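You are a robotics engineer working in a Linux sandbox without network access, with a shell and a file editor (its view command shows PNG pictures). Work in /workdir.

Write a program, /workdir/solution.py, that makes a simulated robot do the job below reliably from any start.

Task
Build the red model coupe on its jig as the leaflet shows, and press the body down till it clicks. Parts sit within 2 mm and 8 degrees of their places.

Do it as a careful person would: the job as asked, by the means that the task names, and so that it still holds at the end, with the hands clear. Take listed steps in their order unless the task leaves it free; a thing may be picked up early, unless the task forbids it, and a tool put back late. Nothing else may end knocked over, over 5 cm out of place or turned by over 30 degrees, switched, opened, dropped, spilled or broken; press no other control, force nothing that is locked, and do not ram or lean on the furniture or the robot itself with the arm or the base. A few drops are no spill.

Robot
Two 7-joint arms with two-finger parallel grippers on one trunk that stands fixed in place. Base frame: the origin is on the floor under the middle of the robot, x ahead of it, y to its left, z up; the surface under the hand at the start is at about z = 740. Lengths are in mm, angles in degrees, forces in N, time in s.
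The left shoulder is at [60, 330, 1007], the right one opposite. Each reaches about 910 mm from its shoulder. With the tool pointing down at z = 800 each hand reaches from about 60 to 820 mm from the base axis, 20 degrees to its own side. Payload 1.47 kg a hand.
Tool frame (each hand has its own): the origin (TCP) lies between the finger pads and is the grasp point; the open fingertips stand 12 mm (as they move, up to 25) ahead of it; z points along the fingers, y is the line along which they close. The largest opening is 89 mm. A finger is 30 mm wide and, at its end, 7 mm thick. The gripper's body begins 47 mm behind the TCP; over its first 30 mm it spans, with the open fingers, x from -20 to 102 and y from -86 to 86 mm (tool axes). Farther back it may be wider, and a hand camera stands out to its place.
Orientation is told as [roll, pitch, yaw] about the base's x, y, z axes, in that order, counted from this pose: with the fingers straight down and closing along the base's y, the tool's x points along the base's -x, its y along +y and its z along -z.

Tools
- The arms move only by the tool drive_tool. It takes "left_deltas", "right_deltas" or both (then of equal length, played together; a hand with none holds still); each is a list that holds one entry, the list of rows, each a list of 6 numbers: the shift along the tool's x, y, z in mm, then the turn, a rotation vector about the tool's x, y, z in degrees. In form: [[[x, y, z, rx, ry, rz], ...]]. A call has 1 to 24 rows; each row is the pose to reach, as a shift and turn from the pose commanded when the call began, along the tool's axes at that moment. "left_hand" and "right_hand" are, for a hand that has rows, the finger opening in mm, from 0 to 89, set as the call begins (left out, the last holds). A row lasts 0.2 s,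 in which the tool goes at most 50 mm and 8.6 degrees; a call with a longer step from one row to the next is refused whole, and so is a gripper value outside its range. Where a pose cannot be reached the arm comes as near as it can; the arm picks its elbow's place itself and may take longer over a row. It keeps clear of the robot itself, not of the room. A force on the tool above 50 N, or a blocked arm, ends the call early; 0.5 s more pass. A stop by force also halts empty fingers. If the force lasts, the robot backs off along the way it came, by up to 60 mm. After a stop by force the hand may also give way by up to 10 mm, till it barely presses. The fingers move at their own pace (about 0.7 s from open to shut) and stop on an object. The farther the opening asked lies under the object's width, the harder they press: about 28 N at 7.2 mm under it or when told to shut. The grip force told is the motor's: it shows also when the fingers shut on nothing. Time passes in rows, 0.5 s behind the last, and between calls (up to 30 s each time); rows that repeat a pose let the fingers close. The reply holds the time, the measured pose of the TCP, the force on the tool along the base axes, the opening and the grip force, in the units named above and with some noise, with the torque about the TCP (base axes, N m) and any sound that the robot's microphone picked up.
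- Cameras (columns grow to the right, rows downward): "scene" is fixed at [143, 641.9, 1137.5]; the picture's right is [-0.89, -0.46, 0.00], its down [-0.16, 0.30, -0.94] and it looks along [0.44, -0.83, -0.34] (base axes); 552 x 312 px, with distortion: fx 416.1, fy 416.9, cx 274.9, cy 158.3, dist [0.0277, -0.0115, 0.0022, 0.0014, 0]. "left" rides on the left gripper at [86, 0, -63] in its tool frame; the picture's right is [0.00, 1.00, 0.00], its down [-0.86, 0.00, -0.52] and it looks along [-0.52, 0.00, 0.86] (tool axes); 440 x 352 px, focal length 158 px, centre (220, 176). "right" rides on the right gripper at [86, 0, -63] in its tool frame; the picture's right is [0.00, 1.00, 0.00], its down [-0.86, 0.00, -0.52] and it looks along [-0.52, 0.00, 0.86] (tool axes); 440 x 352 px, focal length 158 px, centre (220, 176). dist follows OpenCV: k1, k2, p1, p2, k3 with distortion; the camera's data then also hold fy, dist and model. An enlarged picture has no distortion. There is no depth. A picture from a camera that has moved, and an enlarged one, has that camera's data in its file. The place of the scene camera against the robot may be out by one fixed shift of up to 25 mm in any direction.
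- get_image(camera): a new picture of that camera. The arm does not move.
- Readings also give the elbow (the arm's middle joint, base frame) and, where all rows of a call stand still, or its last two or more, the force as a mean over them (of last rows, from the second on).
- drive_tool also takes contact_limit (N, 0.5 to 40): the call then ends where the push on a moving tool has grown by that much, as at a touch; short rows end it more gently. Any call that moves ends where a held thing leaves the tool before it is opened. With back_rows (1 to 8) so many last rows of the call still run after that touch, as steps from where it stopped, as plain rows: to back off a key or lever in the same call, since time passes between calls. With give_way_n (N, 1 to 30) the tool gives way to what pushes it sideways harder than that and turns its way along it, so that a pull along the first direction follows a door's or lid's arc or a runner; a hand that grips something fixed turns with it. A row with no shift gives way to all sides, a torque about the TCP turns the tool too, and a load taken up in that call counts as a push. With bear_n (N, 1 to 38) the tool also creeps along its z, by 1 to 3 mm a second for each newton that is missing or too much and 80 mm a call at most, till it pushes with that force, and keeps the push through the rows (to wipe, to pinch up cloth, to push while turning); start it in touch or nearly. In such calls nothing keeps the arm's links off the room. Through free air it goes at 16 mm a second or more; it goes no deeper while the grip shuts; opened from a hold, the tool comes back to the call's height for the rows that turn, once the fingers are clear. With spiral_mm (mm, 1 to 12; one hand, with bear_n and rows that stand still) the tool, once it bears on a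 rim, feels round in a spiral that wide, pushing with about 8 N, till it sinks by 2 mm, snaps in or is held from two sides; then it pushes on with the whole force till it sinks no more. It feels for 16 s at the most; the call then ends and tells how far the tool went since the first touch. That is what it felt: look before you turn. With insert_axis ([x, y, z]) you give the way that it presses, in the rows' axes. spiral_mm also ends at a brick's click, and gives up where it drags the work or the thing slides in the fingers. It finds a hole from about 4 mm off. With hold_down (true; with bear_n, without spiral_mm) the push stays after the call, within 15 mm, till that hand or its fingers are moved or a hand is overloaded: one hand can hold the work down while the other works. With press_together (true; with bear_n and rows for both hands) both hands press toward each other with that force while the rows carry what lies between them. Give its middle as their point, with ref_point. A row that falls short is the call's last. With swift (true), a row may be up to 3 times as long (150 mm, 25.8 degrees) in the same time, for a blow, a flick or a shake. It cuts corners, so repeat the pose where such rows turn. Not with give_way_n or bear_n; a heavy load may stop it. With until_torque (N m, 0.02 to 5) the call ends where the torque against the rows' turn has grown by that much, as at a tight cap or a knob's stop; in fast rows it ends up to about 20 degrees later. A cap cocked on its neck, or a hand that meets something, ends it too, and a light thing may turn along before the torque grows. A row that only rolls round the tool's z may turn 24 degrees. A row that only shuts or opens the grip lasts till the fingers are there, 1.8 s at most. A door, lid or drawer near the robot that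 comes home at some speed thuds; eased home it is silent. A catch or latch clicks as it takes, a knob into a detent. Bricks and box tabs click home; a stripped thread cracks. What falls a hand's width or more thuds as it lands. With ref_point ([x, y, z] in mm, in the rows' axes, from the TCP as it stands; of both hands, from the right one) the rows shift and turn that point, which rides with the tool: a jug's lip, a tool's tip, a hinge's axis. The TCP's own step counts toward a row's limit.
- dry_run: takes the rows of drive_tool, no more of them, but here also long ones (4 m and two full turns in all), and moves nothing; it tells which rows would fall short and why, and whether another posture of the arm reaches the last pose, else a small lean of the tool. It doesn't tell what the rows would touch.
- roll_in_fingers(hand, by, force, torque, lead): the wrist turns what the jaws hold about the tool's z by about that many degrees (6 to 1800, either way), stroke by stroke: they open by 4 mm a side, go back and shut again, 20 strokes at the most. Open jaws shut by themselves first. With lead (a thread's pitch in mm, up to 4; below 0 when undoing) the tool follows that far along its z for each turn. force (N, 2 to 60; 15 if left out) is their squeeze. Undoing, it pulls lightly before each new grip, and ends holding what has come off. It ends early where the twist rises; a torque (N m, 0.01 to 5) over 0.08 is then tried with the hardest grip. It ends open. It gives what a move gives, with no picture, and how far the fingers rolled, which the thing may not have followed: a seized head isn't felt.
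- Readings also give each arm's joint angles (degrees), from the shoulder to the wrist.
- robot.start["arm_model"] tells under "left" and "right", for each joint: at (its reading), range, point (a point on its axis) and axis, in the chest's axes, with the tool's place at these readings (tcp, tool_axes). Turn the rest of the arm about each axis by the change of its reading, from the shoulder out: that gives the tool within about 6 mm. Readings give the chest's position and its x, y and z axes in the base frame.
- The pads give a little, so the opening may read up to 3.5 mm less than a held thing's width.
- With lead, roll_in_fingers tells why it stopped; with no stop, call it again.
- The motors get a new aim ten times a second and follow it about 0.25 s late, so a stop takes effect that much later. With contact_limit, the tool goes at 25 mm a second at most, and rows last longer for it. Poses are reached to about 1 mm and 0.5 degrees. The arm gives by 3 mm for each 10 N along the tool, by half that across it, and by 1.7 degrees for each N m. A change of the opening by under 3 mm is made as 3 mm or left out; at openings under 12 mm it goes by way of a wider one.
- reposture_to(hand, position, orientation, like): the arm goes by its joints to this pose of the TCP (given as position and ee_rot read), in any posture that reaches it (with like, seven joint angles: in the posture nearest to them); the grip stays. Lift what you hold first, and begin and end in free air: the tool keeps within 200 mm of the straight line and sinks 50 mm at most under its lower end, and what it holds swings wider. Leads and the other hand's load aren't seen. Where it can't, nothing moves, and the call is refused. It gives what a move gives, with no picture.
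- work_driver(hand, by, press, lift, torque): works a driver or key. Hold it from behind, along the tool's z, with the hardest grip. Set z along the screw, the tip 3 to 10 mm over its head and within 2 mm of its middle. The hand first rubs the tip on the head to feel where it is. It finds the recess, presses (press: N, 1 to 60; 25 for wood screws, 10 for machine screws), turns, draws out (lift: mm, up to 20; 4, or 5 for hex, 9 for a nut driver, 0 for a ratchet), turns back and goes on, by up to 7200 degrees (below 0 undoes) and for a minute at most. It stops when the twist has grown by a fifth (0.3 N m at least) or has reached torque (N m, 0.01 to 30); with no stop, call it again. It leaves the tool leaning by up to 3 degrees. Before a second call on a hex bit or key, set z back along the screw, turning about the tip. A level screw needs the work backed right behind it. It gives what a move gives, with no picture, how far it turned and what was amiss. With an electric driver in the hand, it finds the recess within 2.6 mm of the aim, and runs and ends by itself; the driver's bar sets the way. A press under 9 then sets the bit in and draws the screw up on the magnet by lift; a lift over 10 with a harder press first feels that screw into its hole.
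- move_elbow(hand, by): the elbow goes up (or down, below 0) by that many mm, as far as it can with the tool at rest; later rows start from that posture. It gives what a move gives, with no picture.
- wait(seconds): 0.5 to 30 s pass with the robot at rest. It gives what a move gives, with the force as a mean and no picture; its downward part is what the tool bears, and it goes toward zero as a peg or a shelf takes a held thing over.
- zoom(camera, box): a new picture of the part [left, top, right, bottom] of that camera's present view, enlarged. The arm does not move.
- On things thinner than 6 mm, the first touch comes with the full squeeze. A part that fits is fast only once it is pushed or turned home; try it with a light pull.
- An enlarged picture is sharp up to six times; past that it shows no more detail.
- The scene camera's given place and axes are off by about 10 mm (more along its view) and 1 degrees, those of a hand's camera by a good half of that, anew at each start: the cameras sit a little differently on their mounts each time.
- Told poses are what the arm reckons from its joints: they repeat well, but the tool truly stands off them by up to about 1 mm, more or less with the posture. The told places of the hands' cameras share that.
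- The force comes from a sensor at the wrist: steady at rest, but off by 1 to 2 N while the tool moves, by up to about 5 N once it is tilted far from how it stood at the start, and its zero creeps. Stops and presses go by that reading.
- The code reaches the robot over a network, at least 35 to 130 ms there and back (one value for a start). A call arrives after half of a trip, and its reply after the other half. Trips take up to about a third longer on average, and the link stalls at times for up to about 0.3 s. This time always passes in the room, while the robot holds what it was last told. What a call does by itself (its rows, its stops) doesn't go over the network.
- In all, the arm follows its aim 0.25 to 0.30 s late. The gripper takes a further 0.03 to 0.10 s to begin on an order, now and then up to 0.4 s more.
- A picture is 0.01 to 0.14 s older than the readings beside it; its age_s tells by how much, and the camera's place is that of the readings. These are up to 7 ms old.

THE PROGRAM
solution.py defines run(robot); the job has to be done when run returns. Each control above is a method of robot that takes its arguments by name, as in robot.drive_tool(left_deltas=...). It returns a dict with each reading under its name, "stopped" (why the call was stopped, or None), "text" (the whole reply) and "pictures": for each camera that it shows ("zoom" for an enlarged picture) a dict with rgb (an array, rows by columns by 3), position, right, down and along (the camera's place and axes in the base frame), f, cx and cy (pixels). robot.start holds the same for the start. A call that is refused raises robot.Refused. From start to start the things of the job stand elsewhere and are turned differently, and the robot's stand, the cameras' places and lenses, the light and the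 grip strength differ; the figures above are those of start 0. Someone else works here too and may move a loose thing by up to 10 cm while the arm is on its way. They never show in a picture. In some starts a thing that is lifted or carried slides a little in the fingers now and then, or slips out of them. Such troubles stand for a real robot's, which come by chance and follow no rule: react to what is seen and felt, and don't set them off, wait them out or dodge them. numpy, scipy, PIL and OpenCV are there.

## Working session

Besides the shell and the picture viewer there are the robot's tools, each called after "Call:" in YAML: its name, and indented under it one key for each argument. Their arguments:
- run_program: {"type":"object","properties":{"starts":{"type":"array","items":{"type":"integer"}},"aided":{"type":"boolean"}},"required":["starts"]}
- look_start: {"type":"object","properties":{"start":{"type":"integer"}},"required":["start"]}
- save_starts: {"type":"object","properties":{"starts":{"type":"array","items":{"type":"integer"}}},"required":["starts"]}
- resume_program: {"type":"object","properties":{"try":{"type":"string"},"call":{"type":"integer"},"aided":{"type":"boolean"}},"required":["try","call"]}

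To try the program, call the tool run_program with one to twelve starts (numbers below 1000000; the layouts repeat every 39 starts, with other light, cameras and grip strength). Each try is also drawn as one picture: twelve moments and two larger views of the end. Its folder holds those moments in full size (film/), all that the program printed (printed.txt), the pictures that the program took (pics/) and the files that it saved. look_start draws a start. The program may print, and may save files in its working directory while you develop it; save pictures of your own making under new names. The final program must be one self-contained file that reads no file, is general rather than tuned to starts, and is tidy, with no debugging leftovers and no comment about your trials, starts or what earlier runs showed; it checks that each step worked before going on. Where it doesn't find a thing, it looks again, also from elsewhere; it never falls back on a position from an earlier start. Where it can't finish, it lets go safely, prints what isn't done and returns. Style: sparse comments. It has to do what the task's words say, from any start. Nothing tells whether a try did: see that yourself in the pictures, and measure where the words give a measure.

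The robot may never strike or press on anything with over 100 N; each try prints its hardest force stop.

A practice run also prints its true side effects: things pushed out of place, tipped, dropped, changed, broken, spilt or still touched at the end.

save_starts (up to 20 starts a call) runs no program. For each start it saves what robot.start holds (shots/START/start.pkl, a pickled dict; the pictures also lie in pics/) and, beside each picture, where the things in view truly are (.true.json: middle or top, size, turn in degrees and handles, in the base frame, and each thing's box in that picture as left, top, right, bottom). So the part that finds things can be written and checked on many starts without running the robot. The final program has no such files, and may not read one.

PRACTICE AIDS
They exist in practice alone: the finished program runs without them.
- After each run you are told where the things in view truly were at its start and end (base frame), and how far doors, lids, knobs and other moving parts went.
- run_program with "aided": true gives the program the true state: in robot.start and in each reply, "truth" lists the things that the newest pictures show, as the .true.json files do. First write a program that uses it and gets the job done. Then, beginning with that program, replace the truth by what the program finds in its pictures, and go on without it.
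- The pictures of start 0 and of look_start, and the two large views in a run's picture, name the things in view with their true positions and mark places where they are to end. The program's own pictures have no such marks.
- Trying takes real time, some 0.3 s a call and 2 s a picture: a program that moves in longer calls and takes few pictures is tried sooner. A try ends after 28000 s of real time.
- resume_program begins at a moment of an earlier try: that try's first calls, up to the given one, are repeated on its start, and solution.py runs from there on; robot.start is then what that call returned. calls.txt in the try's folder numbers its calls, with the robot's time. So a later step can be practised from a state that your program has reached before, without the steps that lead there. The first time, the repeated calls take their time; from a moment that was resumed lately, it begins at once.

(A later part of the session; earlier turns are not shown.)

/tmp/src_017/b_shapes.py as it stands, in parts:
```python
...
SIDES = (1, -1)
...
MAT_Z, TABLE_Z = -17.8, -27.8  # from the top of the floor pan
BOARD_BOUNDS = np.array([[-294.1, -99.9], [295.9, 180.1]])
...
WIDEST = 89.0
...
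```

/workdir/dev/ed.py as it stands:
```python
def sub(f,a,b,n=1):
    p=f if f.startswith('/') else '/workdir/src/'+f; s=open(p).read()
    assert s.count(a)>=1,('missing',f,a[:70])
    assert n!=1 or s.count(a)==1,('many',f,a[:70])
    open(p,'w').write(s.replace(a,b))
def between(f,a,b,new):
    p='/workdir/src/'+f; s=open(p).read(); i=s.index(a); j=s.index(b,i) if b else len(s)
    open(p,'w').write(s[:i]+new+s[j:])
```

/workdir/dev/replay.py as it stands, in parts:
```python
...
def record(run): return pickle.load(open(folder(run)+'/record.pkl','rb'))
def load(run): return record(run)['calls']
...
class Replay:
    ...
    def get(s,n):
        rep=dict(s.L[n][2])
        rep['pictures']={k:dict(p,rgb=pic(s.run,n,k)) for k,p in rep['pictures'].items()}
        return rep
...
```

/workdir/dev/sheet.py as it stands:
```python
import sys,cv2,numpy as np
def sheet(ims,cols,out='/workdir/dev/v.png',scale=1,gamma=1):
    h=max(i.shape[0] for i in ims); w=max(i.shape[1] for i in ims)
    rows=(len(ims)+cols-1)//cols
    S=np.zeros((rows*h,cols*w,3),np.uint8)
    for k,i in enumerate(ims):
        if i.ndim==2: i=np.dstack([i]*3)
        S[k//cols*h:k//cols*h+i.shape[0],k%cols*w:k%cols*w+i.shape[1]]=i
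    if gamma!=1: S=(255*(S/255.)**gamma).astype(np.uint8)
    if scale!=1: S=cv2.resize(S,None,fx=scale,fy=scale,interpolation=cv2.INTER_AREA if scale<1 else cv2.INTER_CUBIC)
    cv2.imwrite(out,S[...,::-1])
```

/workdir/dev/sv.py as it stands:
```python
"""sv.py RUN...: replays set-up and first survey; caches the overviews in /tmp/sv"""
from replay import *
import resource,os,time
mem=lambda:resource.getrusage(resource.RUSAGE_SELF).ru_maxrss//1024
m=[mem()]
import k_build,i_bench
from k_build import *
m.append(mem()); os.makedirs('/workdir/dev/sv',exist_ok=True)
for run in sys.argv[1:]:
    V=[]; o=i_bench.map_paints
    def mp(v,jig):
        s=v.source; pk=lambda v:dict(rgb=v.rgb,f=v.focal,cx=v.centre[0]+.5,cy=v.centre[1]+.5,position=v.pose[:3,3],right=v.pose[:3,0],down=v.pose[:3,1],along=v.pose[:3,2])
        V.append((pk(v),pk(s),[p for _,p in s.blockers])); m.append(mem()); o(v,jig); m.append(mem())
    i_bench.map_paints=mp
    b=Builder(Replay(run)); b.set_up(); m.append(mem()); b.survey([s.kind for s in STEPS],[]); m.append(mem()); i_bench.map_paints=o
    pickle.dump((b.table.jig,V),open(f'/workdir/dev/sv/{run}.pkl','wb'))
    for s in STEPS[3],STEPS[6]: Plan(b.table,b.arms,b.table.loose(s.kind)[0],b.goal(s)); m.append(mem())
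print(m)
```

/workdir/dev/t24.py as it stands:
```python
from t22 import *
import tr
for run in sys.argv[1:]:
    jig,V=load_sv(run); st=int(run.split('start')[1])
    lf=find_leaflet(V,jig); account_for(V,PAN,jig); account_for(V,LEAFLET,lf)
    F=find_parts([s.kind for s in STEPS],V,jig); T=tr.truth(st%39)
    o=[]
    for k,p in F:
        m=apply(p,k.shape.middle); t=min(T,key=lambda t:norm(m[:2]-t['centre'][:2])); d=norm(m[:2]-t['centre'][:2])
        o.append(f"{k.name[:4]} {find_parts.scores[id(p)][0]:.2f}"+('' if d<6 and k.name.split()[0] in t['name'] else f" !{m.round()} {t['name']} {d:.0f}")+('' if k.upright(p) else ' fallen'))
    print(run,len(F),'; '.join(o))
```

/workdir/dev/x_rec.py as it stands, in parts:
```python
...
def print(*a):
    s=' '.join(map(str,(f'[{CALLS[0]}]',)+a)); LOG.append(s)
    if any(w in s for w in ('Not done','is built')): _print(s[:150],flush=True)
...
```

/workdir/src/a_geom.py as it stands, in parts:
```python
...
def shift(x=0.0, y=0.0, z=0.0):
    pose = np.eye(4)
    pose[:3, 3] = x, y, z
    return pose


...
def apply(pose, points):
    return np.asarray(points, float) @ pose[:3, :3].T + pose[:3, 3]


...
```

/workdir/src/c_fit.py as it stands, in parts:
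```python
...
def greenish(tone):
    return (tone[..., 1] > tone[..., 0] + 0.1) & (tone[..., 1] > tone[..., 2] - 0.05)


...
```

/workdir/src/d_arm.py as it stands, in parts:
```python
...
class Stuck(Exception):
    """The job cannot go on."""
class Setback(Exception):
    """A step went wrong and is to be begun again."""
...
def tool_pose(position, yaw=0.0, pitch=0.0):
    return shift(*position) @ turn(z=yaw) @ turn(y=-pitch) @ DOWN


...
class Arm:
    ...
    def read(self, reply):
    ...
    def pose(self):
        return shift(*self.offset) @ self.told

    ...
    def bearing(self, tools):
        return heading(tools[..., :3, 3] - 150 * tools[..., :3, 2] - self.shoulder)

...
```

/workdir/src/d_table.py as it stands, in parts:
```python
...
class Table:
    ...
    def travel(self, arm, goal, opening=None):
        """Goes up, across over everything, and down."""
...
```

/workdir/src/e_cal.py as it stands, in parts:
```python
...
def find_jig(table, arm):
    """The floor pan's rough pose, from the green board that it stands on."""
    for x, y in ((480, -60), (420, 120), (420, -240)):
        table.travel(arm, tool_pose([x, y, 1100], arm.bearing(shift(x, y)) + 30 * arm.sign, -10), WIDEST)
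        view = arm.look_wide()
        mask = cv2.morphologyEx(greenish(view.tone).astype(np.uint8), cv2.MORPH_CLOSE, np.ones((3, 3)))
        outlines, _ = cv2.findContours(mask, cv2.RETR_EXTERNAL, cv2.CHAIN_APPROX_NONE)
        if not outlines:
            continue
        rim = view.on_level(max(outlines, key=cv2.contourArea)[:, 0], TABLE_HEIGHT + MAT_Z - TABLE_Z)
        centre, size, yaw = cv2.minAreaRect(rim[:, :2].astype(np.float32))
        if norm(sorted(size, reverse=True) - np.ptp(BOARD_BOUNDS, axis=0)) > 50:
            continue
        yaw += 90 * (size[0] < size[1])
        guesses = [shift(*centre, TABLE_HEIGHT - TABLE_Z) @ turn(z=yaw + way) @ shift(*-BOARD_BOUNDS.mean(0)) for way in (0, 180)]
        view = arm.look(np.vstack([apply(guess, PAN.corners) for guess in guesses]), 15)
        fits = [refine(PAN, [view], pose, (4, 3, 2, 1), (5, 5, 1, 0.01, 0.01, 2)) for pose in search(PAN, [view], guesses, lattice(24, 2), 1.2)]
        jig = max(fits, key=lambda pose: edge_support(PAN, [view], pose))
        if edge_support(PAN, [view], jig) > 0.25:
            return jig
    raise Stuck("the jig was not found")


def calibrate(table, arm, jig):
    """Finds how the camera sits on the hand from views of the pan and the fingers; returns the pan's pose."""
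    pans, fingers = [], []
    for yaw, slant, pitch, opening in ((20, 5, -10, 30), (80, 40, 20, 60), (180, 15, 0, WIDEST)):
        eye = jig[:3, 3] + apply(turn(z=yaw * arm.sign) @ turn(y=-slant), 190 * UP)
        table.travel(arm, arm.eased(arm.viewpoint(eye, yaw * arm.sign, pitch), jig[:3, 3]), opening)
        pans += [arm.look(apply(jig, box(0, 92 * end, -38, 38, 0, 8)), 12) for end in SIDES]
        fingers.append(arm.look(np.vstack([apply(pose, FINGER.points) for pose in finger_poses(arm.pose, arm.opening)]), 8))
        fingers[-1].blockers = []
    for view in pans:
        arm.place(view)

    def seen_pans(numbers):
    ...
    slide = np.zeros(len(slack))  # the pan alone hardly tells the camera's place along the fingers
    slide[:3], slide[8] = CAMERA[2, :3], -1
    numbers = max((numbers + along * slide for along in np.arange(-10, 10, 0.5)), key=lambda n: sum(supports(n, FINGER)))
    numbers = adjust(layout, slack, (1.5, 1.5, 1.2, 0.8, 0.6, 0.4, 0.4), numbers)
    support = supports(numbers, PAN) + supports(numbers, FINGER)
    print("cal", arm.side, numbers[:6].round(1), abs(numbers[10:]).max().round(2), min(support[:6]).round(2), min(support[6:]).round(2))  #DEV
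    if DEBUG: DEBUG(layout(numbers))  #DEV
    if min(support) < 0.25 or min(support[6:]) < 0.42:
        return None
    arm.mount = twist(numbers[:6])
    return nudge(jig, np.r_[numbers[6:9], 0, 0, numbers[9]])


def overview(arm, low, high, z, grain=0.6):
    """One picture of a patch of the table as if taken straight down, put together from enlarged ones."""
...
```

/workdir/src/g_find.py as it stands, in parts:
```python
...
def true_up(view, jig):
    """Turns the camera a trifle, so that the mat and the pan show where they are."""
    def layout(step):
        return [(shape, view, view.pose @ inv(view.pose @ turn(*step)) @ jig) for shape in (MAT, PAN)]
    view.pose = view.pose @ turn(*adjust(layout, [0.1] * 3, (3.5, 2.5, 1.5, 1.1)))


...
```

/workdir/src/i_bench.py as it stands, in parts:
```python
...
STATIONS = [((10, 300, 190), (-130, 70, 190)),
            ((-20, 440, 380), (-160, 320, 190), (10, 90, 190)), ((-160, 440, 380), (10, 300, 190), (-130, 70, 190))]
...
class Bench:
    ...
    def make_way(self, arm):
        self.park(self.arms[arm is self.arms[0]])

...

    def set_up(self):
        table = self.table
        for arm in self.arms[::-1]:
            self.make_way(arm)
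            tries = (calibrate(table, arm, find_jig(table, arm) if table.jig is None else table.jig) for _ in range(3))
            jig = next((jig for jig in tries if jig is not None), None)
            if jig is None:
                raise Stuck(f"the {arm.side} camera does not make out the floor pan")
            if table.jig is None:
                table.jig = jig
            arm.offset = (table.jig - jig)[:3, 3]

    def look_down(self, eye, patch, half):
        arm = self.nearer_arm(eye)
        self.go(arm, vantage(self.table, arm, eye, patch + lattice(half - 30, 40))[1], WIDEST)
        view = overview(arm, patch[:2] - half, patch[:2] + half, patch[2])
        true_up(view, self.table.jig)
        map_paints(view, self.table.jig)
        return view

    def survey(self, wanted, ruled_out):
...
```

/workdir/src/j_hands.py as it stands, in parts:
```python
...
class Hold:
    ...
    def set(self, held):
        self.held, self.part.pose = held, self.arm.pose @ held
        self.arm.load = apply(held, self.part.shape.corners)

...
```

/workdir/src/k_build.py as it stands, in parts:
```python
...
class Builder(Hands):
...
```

View /workdir/dev/v.png

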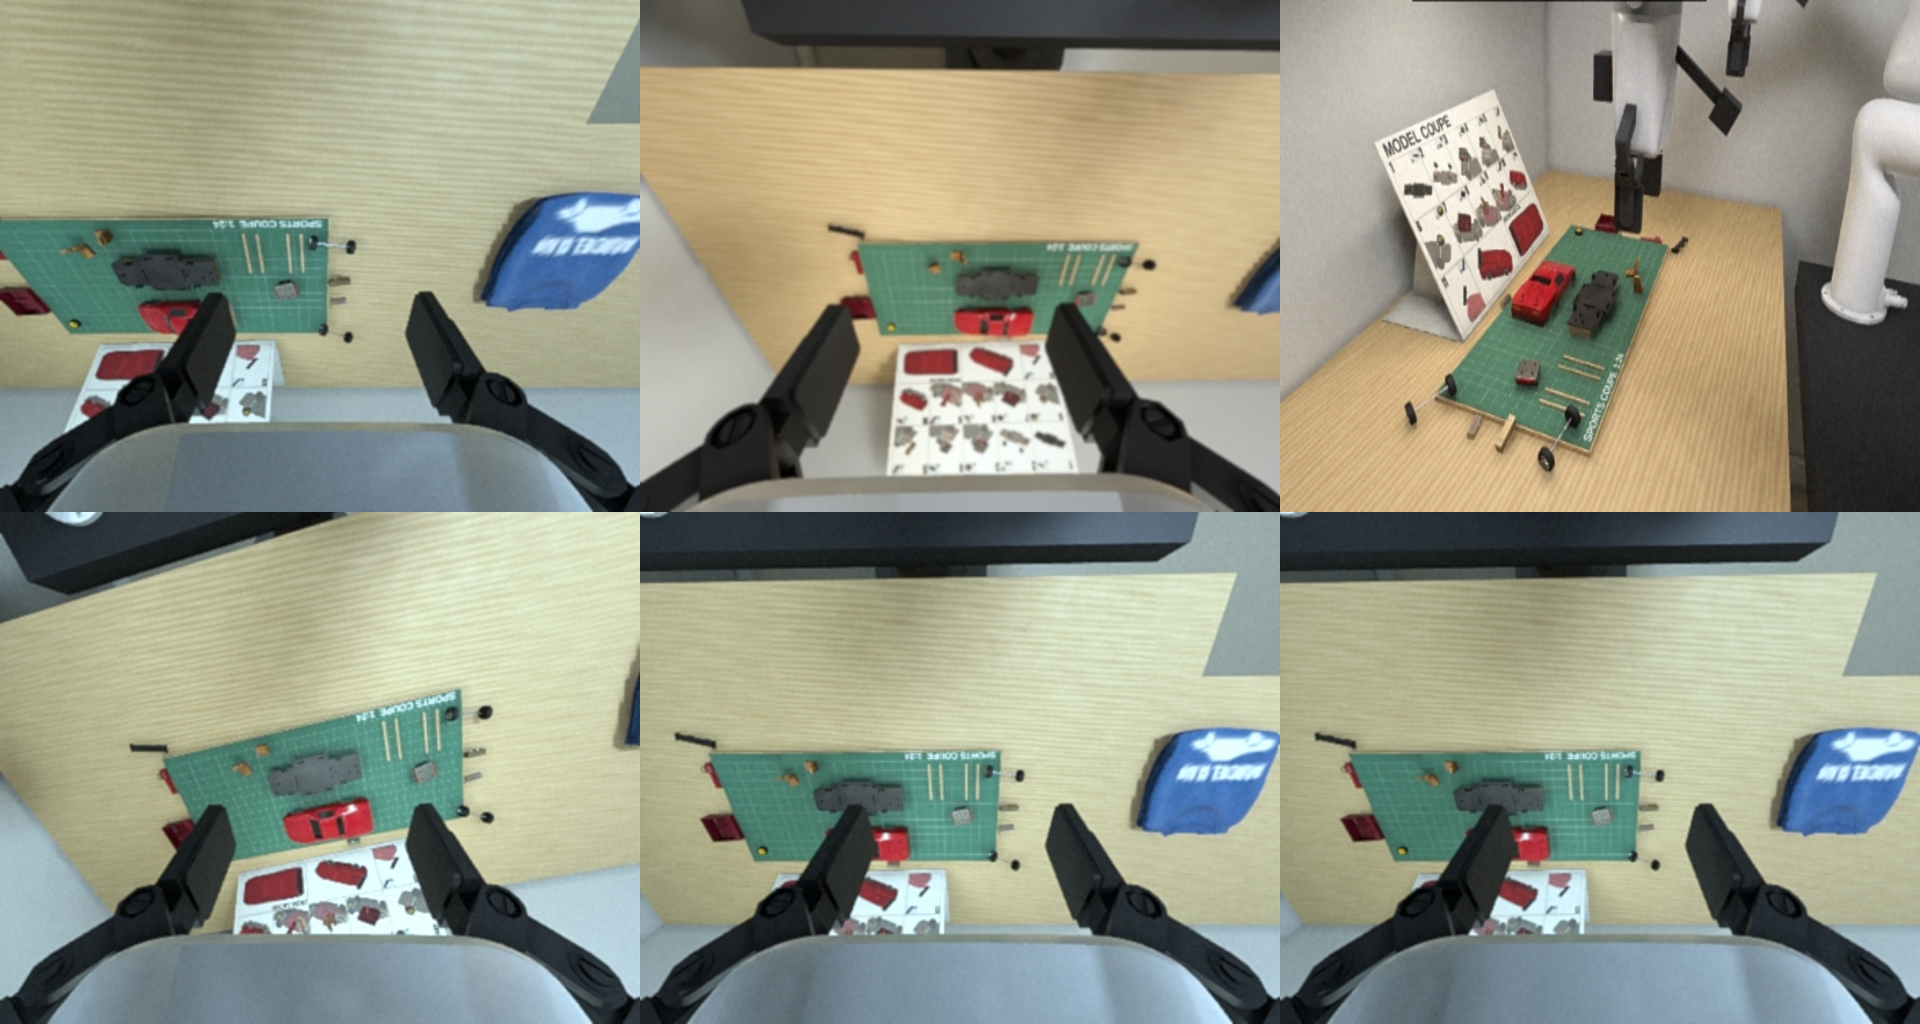

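```bash
cd /workdir && python3 - <<'E'
import sys; sys.path[:0]=['dev']
from replay import *
from c_fit import *
import glob
d='runs/025_start43/pics/'
for n in ['004_zoom','006_zoom']:
    im=cv2.imread(d+n+'.png')[...,::-1]; t=np.log(cv2.GaussianBlur(im.astype('f4'),(0,0),.8)+20); m=greenish(t)
    print(n,m.mean(), m[310:345,150:290].mean(), np.median(t[310:345,150:290].reshape(-1,3),0))
# cast across all runs: gripper body tone in the start picture
seen=set()
for f in sorted(glob.glob('runs/*/pics/000_left.png'))+sorted(glob.glob('shots/*/pics/000_left.png')):
    st=f.split('/')[1].split('start')[-1]
    if st in seen: continue
    seen.add(st); o=[]
    for s in 'left','right':
        im=cv2.imread(f.replace('left',s))[...,::-1]; t=np.log(im.astype('f4')+20)
        b=np.median(t[320:345,170:270].reshape(-1,3),0); w=np.median(t[80:130,120:320].reshape(-1,3),0)
        o+= [b[0]-b[1],b[1]-b[2],b.mean(),w[0]-w[1],w[1]-w[2],w.mean()]
    print(st,np.round(o,2))
E
grep -n "PAINTS\b\|MAT_TRAITS\|WOOD_TRAITS" -A0 src/*.py | cut -c1-220; grep -n "^PAINTS" -A10 src/*.py
```

```text
004_zoom 0.2073153409090909 0.0 [4.908285  5.0435085 5.1118965]
006_zoom 0.15284090909090908 0.0 [5.027543  5.1731997 5.2629642]
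0 [ 0.02  0.05  4.72  0.14  0.24  5.07 -0.02  0.    4.94  0.12  0.25  5.09]
2 [-0.03 -0.02  5.2   0.08  0.2   5.1   0.04  0.06  5.46  0.15  0.26  5.09]
7 [0.   0.07 5.18 0.11 0.28 5.15 0.01 0.02 5.03 0.15 0.29 5.08]
1 [0.07 0.02 4.83 0.18 0.22 5.18 0.06 0.04 5.15 0.17 0.25 5.18]
10 [0.02 0.11 4.92 0.13 0.31 4.98 0.04 0.05 4.88 0.16 0.3  4.98]
11 [0.04 0.07 4.68 0.16 0.3  5.07 0.05 0.06 4.95 0.16 0.31 5.08]
4 [0.04 0.04 5.07 0.16 0.27 4.95 0.01 0.05 5.48 0.13 0.27 5.13]
12 [-0.01  0.02  4.82  0.12  0.26  5.18  0.05  0.08  5.07  0.15  0.29  5.09]
15 [0.   0.09 5.2  0.12 0.31 5.19 0.   0.04 5.53 0.12 0.26 5.17]
16 [ 0.01  0.    5.37  0.12  0.21  5.36 -0.03  0.01  5.28  0.11  0.23  5.29]
17 [0.05 0.03 5.37 0.17 0.23 5.26 0.03 0.   5.04 0.17 0.26 5.09]
18 [0.06 0.06 4.79 0.18 0.3  5.18 0.   0.05 5.18 0.13 0.27 5.16]
3 [0.02 0.06 5.12 0.14 0.29 5.12 0.06 0.07 4.97 0.19 0.33 5.06]
5 [0.01 0.03 5.1  0.12 0.24 4.99 0.01 0.07 5.56 0.14 0.29 5.24]
8 [0.03 0.04 4.91 0.14 0.27 5.26 0.07 0.12 5.11 0.17 0.3  5.17]
6 [0.03 0.06 5.39 0.15 0.27 5.37 0.01 0.03 5.08 0.13 0.27 5.22]
13 [0.04 0.07 5.09 0.16 0.28 4.98 0.01 0.04 5.42 0.13 0.26 5.06]
14 [0.06 0.05 5.21 0.19 0.26 5.18 0.02 0.03 5.24 0.15 0.26 5.2 ]
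19 [ 0.03  0.1   4.76  0.12  0.26  5.08 -0.02  0.02  4.88  0.11  0.27  5.04]
9 [0.1  0.17 4.83 0.17 0.3  5.14 0.1  0.13 5.45 0.24 0.34 5.2 ]
50 [0.02 0.06 5.21 0.14 0.27 5.17 0.03 0.07 4.94 0.13 0.26 5.05]
52 [0.   0.03 4.78 0.13 0.28 5.06 0.02 0.11 4.83 0.09 0.26 5.05]
39 [0.04 0.09 4.79 0.13 0.27 5.04 0.   0.   5.61 0.12 0.24 5.21]
41 [0.05 0.07 4.75 0.15 0.28 5.12 0.04 0.1  5.32 0.16 0.3  5.12]
42 [0.08 0.16 4.7  0.15 0.29 5.06 0.01 0.05 5.41 0.13 0.28 5.02]
43 [-0.14 -0.08  4.93 -0.01  0.16  5.27 -0.01  0.02  5.2   0.12  0.26  5.29]
44 [-0.01  0.04  5.31  0.11  0.24  5.3  -0.04 -0.02  5.03  0.1   0.21  5.12]
45 [-0.01  0.04  5.13  0.11  0.24  5.09 -0.01  0.02  5.3   0.13  0.27  5.15]
src/a_geom.py:89:PAINTS = dict(black=((-0.1, 0.1), (-0.1, 0.12), (-9, 0.1)), steel=((-0.2, 0.2), (-0.1, 0.2), (-0.6, 9)),
--
src/a_geom.py:92:MAT_TRAITS, WOOD_TRAITS = (-0.33, 0.15, 0.0), (0.12, 0.22, 0.4)
--
src/a_geom.py:147:        paint = np.concatenate([[list(PAINTS).index(p or "any")] * len(hull.simplices) for hull, p in zip(hulls, paints)])
--
src/f_kit.py:19:        self.name, self.shape, self.paint, self.holds = name, shape, list(PAINTS).index(paint), holds
--
src/g_find.py:28:    bare, usual = (mat, MAT_TRAITS) if mat.mean() > 0.05 else (~on_board, WOOD_TRAITS)
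--
src/g_find.py:36:    odd_mat = ramp(unlike(traits, np.float32(MAT_TRAITS), (0.2, 0.25, 0.8)), 0.7, 1.2)
--
src/g_find.py:40:                                                     for i, (low, high) in enumerate(ranges))) for ranges in PAINTS.values()])
src/a_geom.py:89:PAINTS = dict(black=((-0.1, 0.1), (-0.1, 0.12), (-9, 0.1)), steel=((-0.2, 0.2), (-0.1, 0.2), (-0.6, 9)),
src/a_geom.py-90-              bronze=((-0.2, 0.17), (0.0, 0.45), (-0.7, 9)), red=((0.4, 9), (-0.4, 0.2), (-9, 9)),
src/a_geom.py-91-              tan=((0.25, 0.6), (0.3, 1.0), (-9, 9)), yellow=((-0.05, 0.22), (0.48, 9), (-0.5, 9)), any=((-9, 9),) * 3)
src/a_geom.py-92-MAT_TRAITS, WOOD_TRAITS = (-0.33, 0.15, 0.0), (0.12, 0.22, 0.4)
src/a_geom.py-93-
src/a_geom.py-94-
src/a_geom.py-95-class Shape:
src/a_geom.py-96-    """Convex solids as (corners, paint), and outlines drawn on them as (corners, normal), sampled for fitting."""
src/a_geom.py-97-
src/a_geom.py-98-    def __init__(self, solids, outlines=(), step=1.2):
src/a_geom.py-99-        self.solids = [np.asarray(corners, float) for corners, _ in solids]
```

Call:
save_starts:
  starts: [78,79,80,81,82,83,84,85,86,87,88,89,90,91,92,93,94,95,96,97]

```text
shots/78: start.pkl, pics/000_scene.true.json, pics/000_right.true.json, pics/000_left.true.json
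shots/79: start.pkl, pics/000_scene.true.json, pics/000_right.true.json, pics/000_left.true.json
shots/80: start.pkl, pics/000_scene.true.json, pics/000_right.true.json, pics/000_left.true.json
shots/81: start.pkl, pics/000_scene.true.json, pics/000_right.true.json, pics/000_left.true.json
shots/82: start.pkl, pics/000_scene.true.json, pics/000_right.true.json, pics/000_left.true.json
shots/83: start.pkl, pics/000_scene.true.json, pics/000_right.true.json, pics/000_left.true.json
shots/84: start.pkl, pics/000_scene.true.json, pics/000_right.true.json, pics/000_left.true.json
shots/85: start.pkl, pics/000_scene.true.json, pics/000_right.true.json, pics/000_left.true.json
shots/86: start.pkl, pics/000_scene.true.json, pics/000_right.true.json, pics/000_left.true.json
shots/87: start.pkl, pics/000_scene.true.json, pics/000_right.true.json, pics/000_left.true.json
shots/88: start.pkl, pics/000_scene.true.json, pics/000_right.true.json, pics/000_left.true.json
shots/89: start.pkl, pics/000_scene.true.json, pics/000_right.true.json, pics/000_left.true.json
shots/90: start.pkl, pics/000_scene.true.json, pics/000_right.true.json, pics/000_left.true.json
shots/91: start.pkl, pics/000_scene.true.json, pics/000_right.true.json, pics/000_left.true.json
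shots/92: start.pkl, pics/000_scene.true.json, pics/000_right.true.json, pics/000_left.true.json
shots/93: start.pkl, pics/000_scene.true.json, pics/000_right.true.json, pics/000_left.true.json
shots/94: start.pkl, pics/000_scene.true.json, pics/000_right.true.json, pics/000_left.true.json
shots/95: start.pkl, pics/000_scene.true.json, pics/000_right.true.json, pics/000_left.true.json
shots/96: start.pkl, pics/000_scene.true.json, pics/000_right.true.json, pics/000_left.true.json
shots/97: start.pkl, pics/000_scene.true.json, pics/000_right.true.json, pics/000_left.true.json
```

```bash
cd /workdir && python3 - <<'E'
import sys; sys.path[:0]=['dev']
from replay import *
from c_fit import *
d='runs/025_start43/pics/'
o=[]
for n in ['004_zoom','006_zoom']:
    im=cv2.imread(d+n+'.png')[...,::-1].copy(); t=np.log(cv2.GaussianBlur(im.astype('f4'),(0,0),.8)+20); m=greenish(t)
    a=im.copy(); a[m]=(255,0,255); o.append(a)
    g=t[...,1]-(t[...,0]+t[...,2])/2
    o.append(np.uint8(np.clip(g*600+60,0,255)))
sheet(o,4)
E
```

```text
(no output)
```

View /workdir/dev/v.png

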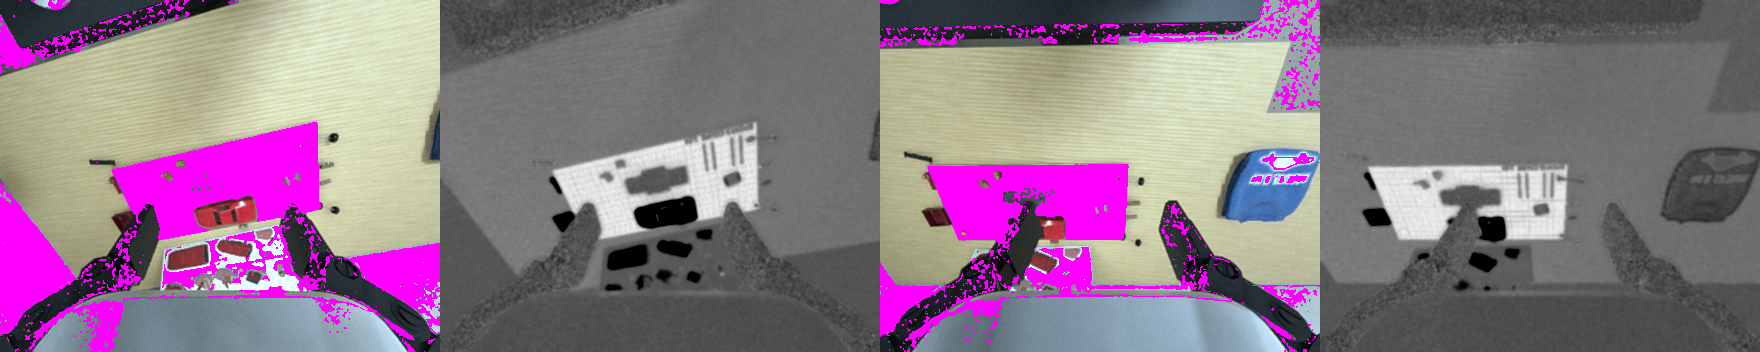

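Call:
save_starts:
  starts: [117,118,119,120,121,122,123,124,125,126,127,128,129,130,131,132,133,134,135,136]

```text
shots/117: start.pkl, pics/000_scene.true.json, pics/000_right.true.json, pics/000_left.true.json
shots/118: start.pkl, pics/000_scene.true.json, pics/000_right.true.json, pics/000_left.true.json
shots/119: start.pkl, pics/000_scene.true.json, pics/000_right.true.json, pics/000_left.true.json
shots/120: start.pkl, pics/000_scene.true.json, pics/000_right.true.json, pics/000_left.true.json
shots/121: start.pkl, pics/000_scene.true.json, pics/000_right.true.json, pics/000_left.true.json
shots/122: start.pkl, pics/000_scene.true.json, pics/000_right.true.json, pics/000_left.true.json
shots/123: start.pkl, pics/000_scene.true.json, pics/000_right.true.json, pics/000_left.true.json
shots/124: start.pkl, pics/000_scene.true.json, pics/000_right.true.json, pics/000_left.true.json
shots/125: start.pkl, pics/000_scene.true.json, pics/000_right.true.json, pics/000_left.true.json
shots/126: start.pkl, pics/000_scene.true.json, pics/000_right.true.json, pics/000_left.true.json
shots/127: start.pkl, pics/000_scene.true.json, pics/000_right.true.json, pics/000_left.true.json
shots/128: start.pkl, pics/000_scene.true.json, pics/000_right.true.json, pics/000_left.true.json
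shots/129: start.pkl, pics/000_scene.true.json, pics/000_right.true.json, pics/000_left.true.json
shots/130: start.pkl, pics/000_scene.true.json, pics/000_right.true.json, pics/000_left.true.json
shots/131: start.pkl, pics/000_scene.true.json, pics/000_right.true.json, pics/000_left.true.json
shots/132: start.pkl, pics/000_scene.true.json, pics/000_right.true.json, pics/000_left.true.json
shots/133: start.pkl, pics/000_scene.true.json, pics/000_right.true.json, pics/000_left.true.json
shots/134: start.pkl, pics/000_scene.true.json, pics/000_right.true.json, pics/000_left.true.json
shots/135: start.pkl, pics/000_scene.true.json, pics/000_right.true.json, pics/000_left.true.json
shots/136: start.pkl, pics/000_scene.true.json, pics/000_right.true.json, pics/000_left.true.json
```

Call:
save_starts:
  starts: [156,157,158,159,160,161,162,163,164,165,166,167,168,169,170,171,172,173,174,175]

```text
shots/156: start.pkl, pics/000_scene.true.json, pics/000_right.true.json, pics/000_left.true.json
shots/157: start.pkl, pics/000_scene.true.json, pics/000_right.true.json, pics/000_left.true.json
shots/158: start.pkl, pics/000_scene.true.json, pics/000_right.true.json, pics/000_left.true.json
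shots/159: start.pkl, pics/000_scene.true.json, pics/000_right.true.json, pics/000_left.true.json
shots/160: start.pkl, pics/000_scene.true.json, pics/000_right.true.json, pics/000_left.true.json
shots/161: start.pkl, pics/000_scene.true.json, pics/000_right.true.json, pics/000_left.true.json
shots/162: start.pkl, pics/000_scene.true.json, pics/000_right.true.json, pics/000_left.true.json
shots/163: start.pkl, pics/000_scene.true.json, pics/000_right.true.json, pics/000_left.true.json
shots/164: start.pkl, pics/000_scene.true.json, pics/000_right.true.json, pics/000_left.true.json
shots/165: start.pkl, pics/000_scene.true.json, pics/000_right.true.json, pics/000_left.true.json
shots/166: start.pkl, pics/000_scene.true.json, pics/000_right.true.json, pics/000_left.true.json
shots/167: start.pkl, pics/000_scene.true.json, pics/000_right.true.json, pics/000_left.true.json
shots/168: start.pkl, pics/000_scene.true.json, pics/000_right.true.json, pics/000_left.true.json
shots/169: start.pkl, pics/000_scene.true.json, pics/000_right.true.json, pics/000_left.true.json
shots/170: start.pkl, pics/000_scene.true.json, pics/000_right.true.json, pics/000_left.true.json
shots/171: start.pkl, pics/000_scene.true.json, pics/000_right.true.json, pics/000_left.true.json
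shots/172: start.pkl, pics/000_scene.true.json, pics/000_right.true.json, pics/000_left.true.json
shots/173: start.pkl, pics/000_scene.true.json, pics/000_right.true.json, pics/000_left.true.json
shots/174: start.pkl, pics/000_scene.true.json, pics/000_right.true.json, pics/000_left.true.json
shots/175: start.pkl, pics/000_scene.true.json, pics/000_right.true.json, pics/000_left.true.json
```

```bash
cd /workdir && cat > dev/cast.py <<'E'
import glob,cv2,numpy as np
np.set_printoptions(suppress=True,linewidth=200)
R={}
for f in sorted(glob.glob('runs/*/pics/000_left.png'))+sorted(glob.glob('shots/*/pics/000_left.png')):
    st=f.split('/')[1].split('start')[-1]
    for s in 'left','right':
        im=cv2.imread(f.replace('left',s))[...,::-1].astype('f4'); t=np.log(im+20)
        b=np.median(t[320:345,170:270].reshape(-1,3),0); w=np.median(t[80:130,120:320].reshape(-1,3),0)
        g=im[...,1]; noise=(g-cv2.GaussianBlur(g,(0,0),3))[320:345,170:270].std()
        col=g[275:305,205:235].mean(1); 
        m=np.hypot(cv2.Sobel(g,-1,1,0),cv2.Sobel(g,-1,0,1))/8; rng=cv2.morphologyEx(g,cv2.MORPH_GRADIENT,np.ones((9,9)))
        k=(rng>90)&(m==cv2.dilate(m,np.ones((3,3)))); sharp=np.median((m/np.maximum(rng,1))[k])
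        R[st+s[0]]=[b[0]-b[1],b[1]-b[2],w[0]-w[1],w[1]-w[2],w.mean(),noise,sharp,w[1]-(w[0]+w[2])/2,w[0]-w[2]]
A=np.array(list(R.values())); K=np.array(list(R))
for i,n in enumerate('bodyRG bodyGB woodRG woodGB bright noise sharp green warm'.split()):
    o=A[:,i].argsort(); print(n,np.median(A[:,i]).round(2),'|',*[f'{K[j]}:{A[j,i]:.2f}' for j in np.r_[o[:5],o[-5:]]])
E
python3 dev/cast.py
```

```text
bodyRG 0.02 | 43l:-0.14 134l:-0.09 131r:-0.05 119l:-0.05 162l:-0.04 9r:0.10 9l:0.10 92l:0.11 90l:0.12 130l:0.15
bodyGB 0.05 | 43l:-0.08 119l:-0.04 134l:-0.04 131r:-0.03 78r:-0.02 87r:0.16 90l:0.16 95l:0.16 42l:0.16 9l:0.17
woodRG 0.14 | 117r:-0.30 88r:-0.25 166r:-0.12 127r:-0.12 43l:-0.01 123r:0.19 3r:0.19 133r:0.20 9r:0.24 92l:0.24
woodGB 0.27 | 172r:0.14 43l:0.16 85l:0.17 117r:0.18 88r:0.18 163l:0.32 87r:0.32 163r:0.32 3r:0.33 9r:0.34
bright 5.13 | 88r:4.68 117r:4.80 131r:4.83 127r:4.92 4l:4.95 16l:5.36 169l:5.37 6l:5.37 169r:5.38 121r:5.41
noise 14.41 | 83r:0.80 86l:0.80 91r:0.82 157l:0.84 121r:0.87 89r:31.49 9r:33.18 39r:34.08 173r:34.18 164l:34.19
sharp 0.32 | 173r:0.27 41l:0.28 16r:0.28 7r:0.28 121r:0.28 119r:0.36 9r:0.36 10r:0.36 86l:0.36 157l:0.37
green 0.06 | 1l:0.02 92l:0.03 14l:0.03 17l:0.03 172r:0.03 15l:0.09 127r:0.17 166r:0.18 88r:0.22 117r:0.24
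warm 0.41 | 117r:-0.12 88r:-0.07 127r:0.10 166r:0.11 43l:0.15 123r:0.50 133r:0.51 3r:0.52 92l:0.54 9r:0.57
```

```bash
cd /workdir && cat > dev/e.py <<'E'
from ed import *
sub('c_fit.py','''    return (tone[..., 1] > tone[..., 0] + 0.1) & (tone[..., 1] > tone[..., 2] - 0.05)
''','''    red, green, blue = cv2.split(tone)
    return (green - (red + blue) / 2 > 0.11) & (green > red + 0.08) & (green > blue - 0.08)
''')
sub('e_cal.py','''    for x, y in ((480, -60), (420, 120), (420, -240)):
        table.travel(arm, tool_pose([x, y, 1100], arm.bearing(shift(x, y)) + 30 * arm.sign, -10), WIDEST)
''','''    for x, y in np.array([(480, -60), (420, 120), (500, 280)]) * (1, arm.sign):
        table.travel(arm, tool_pose([x, y, 1100], arm.bearing(shift(x, y)) + 30 * arm.sign, -10), WIDEST)
''')
sub('e_cal.py','raise Stuck("the jig was not found")','raise Setback(f"the {arm.side} camera does not find the jig")')
sub('e_cal.py','def calibrate(table, arm, jig):','def calibrate(table, arm, jig, veer):')
sub('e_cal.py','''    for yaw, slant, pitch, opening in ((20, 5, -10, 30), (80, 40, 20, 60), (180, 15, 0, WIDEST)):
''','''    for yaw, slant, pitch, opening in ((20 + veer, 5, -10, 30 + veer / 2), (80 + veer, 40, 20, 60 + veer / 2), (180 - veer, 15, 0, WIDEST)):
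''')
sub('e_cal.py','''0.42:
        return None
''','''0.42:
        raise Setback(f"the {arm.side} camera does not make out the floor pan")
''')
between('i_bench.py','    def set_up(self):','    def look_down(','''    def set_up(self):
        """Finds the jig and trues both cameras on it."""
        table, waiting = self.table, self.arms[::-1]
        for veer, arm in itertools.product((0, 15, -12, 25), self.arms[::-1]):
            if arm not in waiting:
                continue
            try:
                self.make_way(arm)
                jig = calibrate(table, arm, find_jig(table, arm) if table.jig is None else table.jig, veer)
            except Setback as setback:
                print(f"Trying again: {setback}.")
                continue
            if table.jig is None:
                table.jig = jig
            arm.offset = (table.jig - jig)[:3, 3]
            waiting.remove(arm)
        if waiting:
            raise Stuck("the cameras do not make out the jig")

''')
E
cat dev/ed.py; cd dev && python3 e.py; cd ..; sed -n 36,62p src/i_bench.py; grep -n "survey\|examine" runs/025_start41/log.txt | head -20;  grep -n "survey\|examine" runs/025_start42/log.txt | head; cat dev/t22.py; ls dev/sv; cat dev/tr.py
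```

```text
def sub(f,a,b,n=1):
    p=f if f.startswith('/') else '/workdir/src/'+f; s=open(p).read()
    assert s.count(a)>=1,('missing',f,a[:70])
    assert n!=1 or s.count(a)==1,('many',f,a[:70])
    open(p,'w').write(s.replace(a,b))
def between(f,a,b,new):
    p='/workdir/src/'+f; s=open(p).read(); i=s.index(a); j=s.index(b,i) if b else len(s)
    open(p,'w').write(s[:i]+new+s[j:])
        return self.arms[int(point[1] > 0)]

    def set_up(self):
        """Finds the jig and trues both cameras on it."""
        table, waiting = self.table, self.arms[::-1]
        for veer, arm in itertools.product((0, 15, -12, 25), self.arms[::-1]):
            if arm not in waiting:
                continue
            try:
                self.make_way(arm)
                jig = calibrate(table, arm, find_jig(table, arm) if table.jig is None else table.jig, veer)
            except Setback as setback:
                print(f"Trying again: {setback}.")
                continue
            if table.jig is None:
                table.jig = jig
            arm.offset = (table.jig - jig)[:3, 3]
            waiting.remove(arm)
        if waiting:
            raise Stuck("the cameras do not make out the jig")

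    def look_down(self, eye, patch, half):
        arm = self.nearer_arm(eye)
        self.go(arm, vantage(self.table, arm, eye, patch + lattice(half - 30, 40))[1], WIDEST)
        view = overview(arm, patch[:2] - half, patch[:2] + half, patch[2])
        true_up(view, self.table.jig)
        map_paints(view, self.table.jig)
9:[89] survey body741,-144 tub780,-434 dash540,-370 spar589,-60 seat622,-300 seat534,-221 engi689,147 wing666,-444 whee536,109 whee655,4 sile555,-149 plen804,93 plen827,-175
10:[97] examine wheel set [210 209  65 -89] 0.66 [654.7   4.3 762.4] 5
22:[135] examine wheel set [228 227 -34 -78 -81] 0.69 [536.  111.  758.2] 9
31:[157] examine wheel set [-60 -71 -80 -97 -99] 0.26 [561.6  15.6 776.2] 9
32:[228] survey body742,-144 tub780,-434 dash540,-369 spar589,-60 seat622,-300 seat534,-220 engi689,146 wing666,-442 whee530,38 sile602,447 plen804,93 plen561,-146
34:[239] examine wheel set [280 280  10 -90 -93] 0.73 [530.2  38.1 758.2] 9
45:[279] examine engine [279 278 216 213 -75] 0.67 [689.2 147.3 759.7] 1
58:[318] examine plenum [78 78 78 -5 -7] 0.52 [ 561.7 -147.3  756.9] 180
65:[333] examine plenum [75 74 74 74 74] 0.51 [ 561.7 -147.3  757. ] 180
72:[348] examine plenum [66 66 66 66 51] 0.49 [ 563.5 -150.6  756.9] 180
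78:[363] examine plenum [57 42 28 16  9] 0.47 [ 564.6 -151.5  756.9] 179
80:[395] examine plenum [74 74 71 27 27] 0.51 [ 554.6 -157.9  756.9] 179
86:[409] examine plenum [66 60 36 13 12] 0.5 [ 564.9 -151.6  756.9] 180
92:[425] examine plenum [72 72 72 72 65] 0.51 [ 565.1 -151.6  757. ] 180
98:[439] examine plenum [67 66 65 16  0] 0.5 [ 556.2 -160.4  757.2] 180
104:[455] examine plenum [68 67 67 67 67] 0.49 [ 556.7 -161.   756.9] 180
112:[473] examine plenum [70 70 70 70 64] 0.5 [ 556.7 -161.2  757. ] 180
9:[85] survey body691,-94 tub721,-408 dash541,-414 spar705,-322 seat497,-284 seat485,-71 engi735,237 wing619,-359 whee474,17 whee629,331 sile620,28 plen687,36 plen670,78
10:[93] examine wheel set [ 293  293   83 -115] 0.76 [629.2 330.4 752.4] 6
20:[127] examine wheel set [238 236  23 -82 -97] 0.69 [473.8  19.4 758. ] 10
30:[161] examine engine [339 337 269 257  32] 0.7 [735.5 237.6 749.7] 0
36:[175] examine engine [-164 -176 -179 -184 -186] 0.12 [735.  240.5 762.3] 51
39:[251] survey body691,-94 tub720,-408 dash541,-414 spar705,-323 seat485,-71 seat497,-285 engi777,277 wing619,-360 plen620,29 sile533,498 plen669,79
40:[259] examine engine [ 359  359  259  259 -127] 0.73 [777.9 278.  749.6] 0
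51:[292] examine plenum [409 409 266 130 130] 0.77 [669.7  79.1 754.2] 0
61:[325] examine plenum [78 78 77 70 62] 0.53 [617.   32.8 756.8] 179
67:[339] examine plenum [85 84 84 84 65] 0.53 [616.6  32.5 756.9] 180
from replay import *
from k_build import *
def load_sv(run):
    jig,L=pickle.load(open(f'/workdir/dev/sv/{run}.pkl','rb')); V=[]
    for a,b,f in L:
        v=View(a); v.source=View(b); v.source.blockers=[(FINGER,p) for p in f]; map_paints(v,jig); V.append(v)
    return jig,V
if __name__=='__main__':
    jig,V=load_sv('022_start11'); p=np.array([681,189,746.]); ims=[]
    for v in V:
        if v.shows(p[None],40)[0]:
            c=v.project(p).astype(int); w=np.s_[c[1]-55:c[1]+55,c[0]-55:c[0]+55]
            ims+=[cv2.resize(x,(220,220)) for x in (v.rgb[w],np.dstack([v.paints[2][w]*255]*3).astype('u1'),np.dstack([v.paints[-1][w]*255]*3).astype('u1'))]
    sheet(ims,6)
    s,P=fit_at(SILENCER,SILENCER.stances[:1],p,V,jig); print(s,apply(P,SILENCER.shape.middle),edge_support(SILENCER.shape,V[2:],P),paint_support(SILENCER.shape,V[2:],P))
017_start1.pkl
017_start16.pkl
017_start17.pkl
017_start2.pkl
017_start4.pkl
017_start5.pkl
020_start7.pkl
022_start11.pkl
022_start15.pkl
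022_start19.pkl
022_start6.pkl
import json,glob,pickle
def truth(s):
    T={}
    for f in glob.glob(f'/workdir/shots/{s}/pics/*.true.json'):
        for t in json.load(open(f))['things']:
            T[(t['name'],tuple(t['centre']))]=t
    return list(T.values())
if __name__=='__main__':
    for s in range(20):
        st=pickle.load(open(f'/workdir/shots/{s}/start.pkl','rb'))
        print('==',s,st['left_position'],st['right_position'],st['chest position'],st['pictures']['scene']['position'])
        print('; '.join(f"{t['name'].split()[-1] if t['name']!='wheel set' else 'axle'} {int(t['centre'][0])},{int(t['centre'][1])},{int(t['foot_top_z'][0])} y{int(t['yaw'])}"+(f" t{t['tilt']}" if t.get('tilt') else '') for t in sorted(truth(s),key=lambda t:t['name'])))
```

```bash
cd /workdir/dev && (python3 sv.py 025_start41 >/tmp/a41 2>&1 & python3 sv.py 025_start42 > /tmp/a42 2>&1; wait); tail -n 5 /tmp/a41 /tmp/a42 | cut -c1-250; (python3 t24.py 025_start41 & python3 t24.py 025_start42; wait)
```

```text
==> /tmp/a41 <==
cal right [-1.  -2.6  7.2  0.5 -0.5 -0.5] 0.24 0.51 0.72
  straight right [-2. 33.  0. 54. 16. 98. 88.] [  7.  30. -14.  54.   2.  96.  85.] [ 0.1 -0.2 -0.3 -0.1  0.1  0.1] None
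  straight left [ -4. -54.   0. 145. -25.  85.  59.] [ 13. -46. -12. 146.  -9.  79.  69.] [ 0.2  0.  -0.1 -0.  -0.   0. ] None
survey body741,-144 tub780,-434 dash540,-370 spar589,-60 seat622,-300 seat534,-221 engi689,147 wing666,-444 whee536,109 whee655,4 sile555,-149 plen804,93 plen827,-175
[43, 139, 171, 183, 194, 215, 224, 251, 258, 295, 295, 326, 326, 391]

==> /tmp/a42 <==
  straight right [ 31.  28.   0.  94.  -6.  69. -69.] [ 37.  25.  -4.  94. -18.  71. -60.] [-0.3 -0.1  0.4 -0.1 -0.1 -0. ] None
cal right [ 0.6 -7.4 -3.2 -0.   0.4  0.3] 0.3 0.53 0.76
  straight right [ 3. 18.  0. 73.  4. 91. 93.] [10. 16. -8. 73. -3. 91. 92.] [-0.5 -0.1 -0.2 -0.2  0.1  0. ] None
survey body691,-94 tub721,-408 dash541,-414 spar705,-322 seat497,-284 seat485,-71 engi735,237 wing619,-359 whee474,17 whee629,331 sile620,28 plen687,36 plen669,78
[43, 139, 172, 184, 194, 217, 229, 254, 263, 288, 294, 331, 331, 331]
025_start42 13 body 0.45; tub 0.65; dash 0.58; spar 0.72; seat 0.55; seat 0.48; engi 0.53; wing 0.60; whee 0.56; whee 0.55; sile 0.68; plen 0.51; plen 0.48
025_start41 13 body 0.40; tub 0.56; dash 0.59; spar 0.53; seat 0.52; seat 0.47; engi 0.58; wing 0.57; whee 0.48; whee 0.31; sile 0.60; plen 0.30; plen 0.23 fallen
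```

```bash
cd /workdir/dev && cat > sv2.py <<'E'
"""sv2.py RUN CALL: replays a six-view survey that begins after CALL; caches the overviews"""
from replay import *
import k_build,i_bench
from k_build import *
run,call,end=sys.argv[1],int(sys.argv[2]),int(sys.argv[3])
R=record(run); n=[n for n in R['notes'] if n['call']<=call][-1]
r=Replay(run); b=Builder(r); b.table.jig=n['jig']; b.table.leaflet=n['leaflet']
for a,(m,o,t) in zip(b.arms,n['arms']): a.mount,a.offset,a.bias_terms=m,o,t
L=R['calls']; V=[]
middle=apply(b.table.jig,np.r_[BOARD_BOUNDS.mean(0),MAT_Z])
st=sorted((dy*s,aside*s,dx) for dx,dy,aside in STATIONS[1] for s in SIDES)
starts=[i for i in range(call+1,end) if L[i][0]!='zoom' and L[i+1][0]=='zoom'][-6:]
pk=lambda v:dict(rgb=v.rgb,f=v.focal,cx=v.centre[0]+.5,cy=v.centre[1]+.5,position=v.pose[:3,3],right=v.pose[:3,0],down=v.pose[:3,1],along=v.pose[:3,2])
for i,(dy,aside,dx) in zip(starts,st):
    a=b.arms[L[i+1][1]['camera']=='left']; r.n=i; a.read(r.get(i)); patch=middle+[-40,aside,5]
    v=overview(a,patch[:2]-270,patch[:2]+270,patch[2]); true_up(v,b.table.jig)
    V.append((pk(v),pk(v.source),[p for _,p in v.source.blockers]))
pickle.dump((b.table.jig,V),open(f'sv/b{run}.pkl','wb'))
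E
python3 sv2.py 025_start41 157 228 & python3 sv2.py 025_start42 175 251; wait
python3 - <<'E'
from replay import *
o=[]
for r in '41','42':
    j,V=pickle.load(open(f'sv/b025_start{r}.pkl','rb')); o+=[v[0]['rgb'] for v in V[3:]]
sheet(o,3,scale=.65)
E
```

```text
(no output)
```

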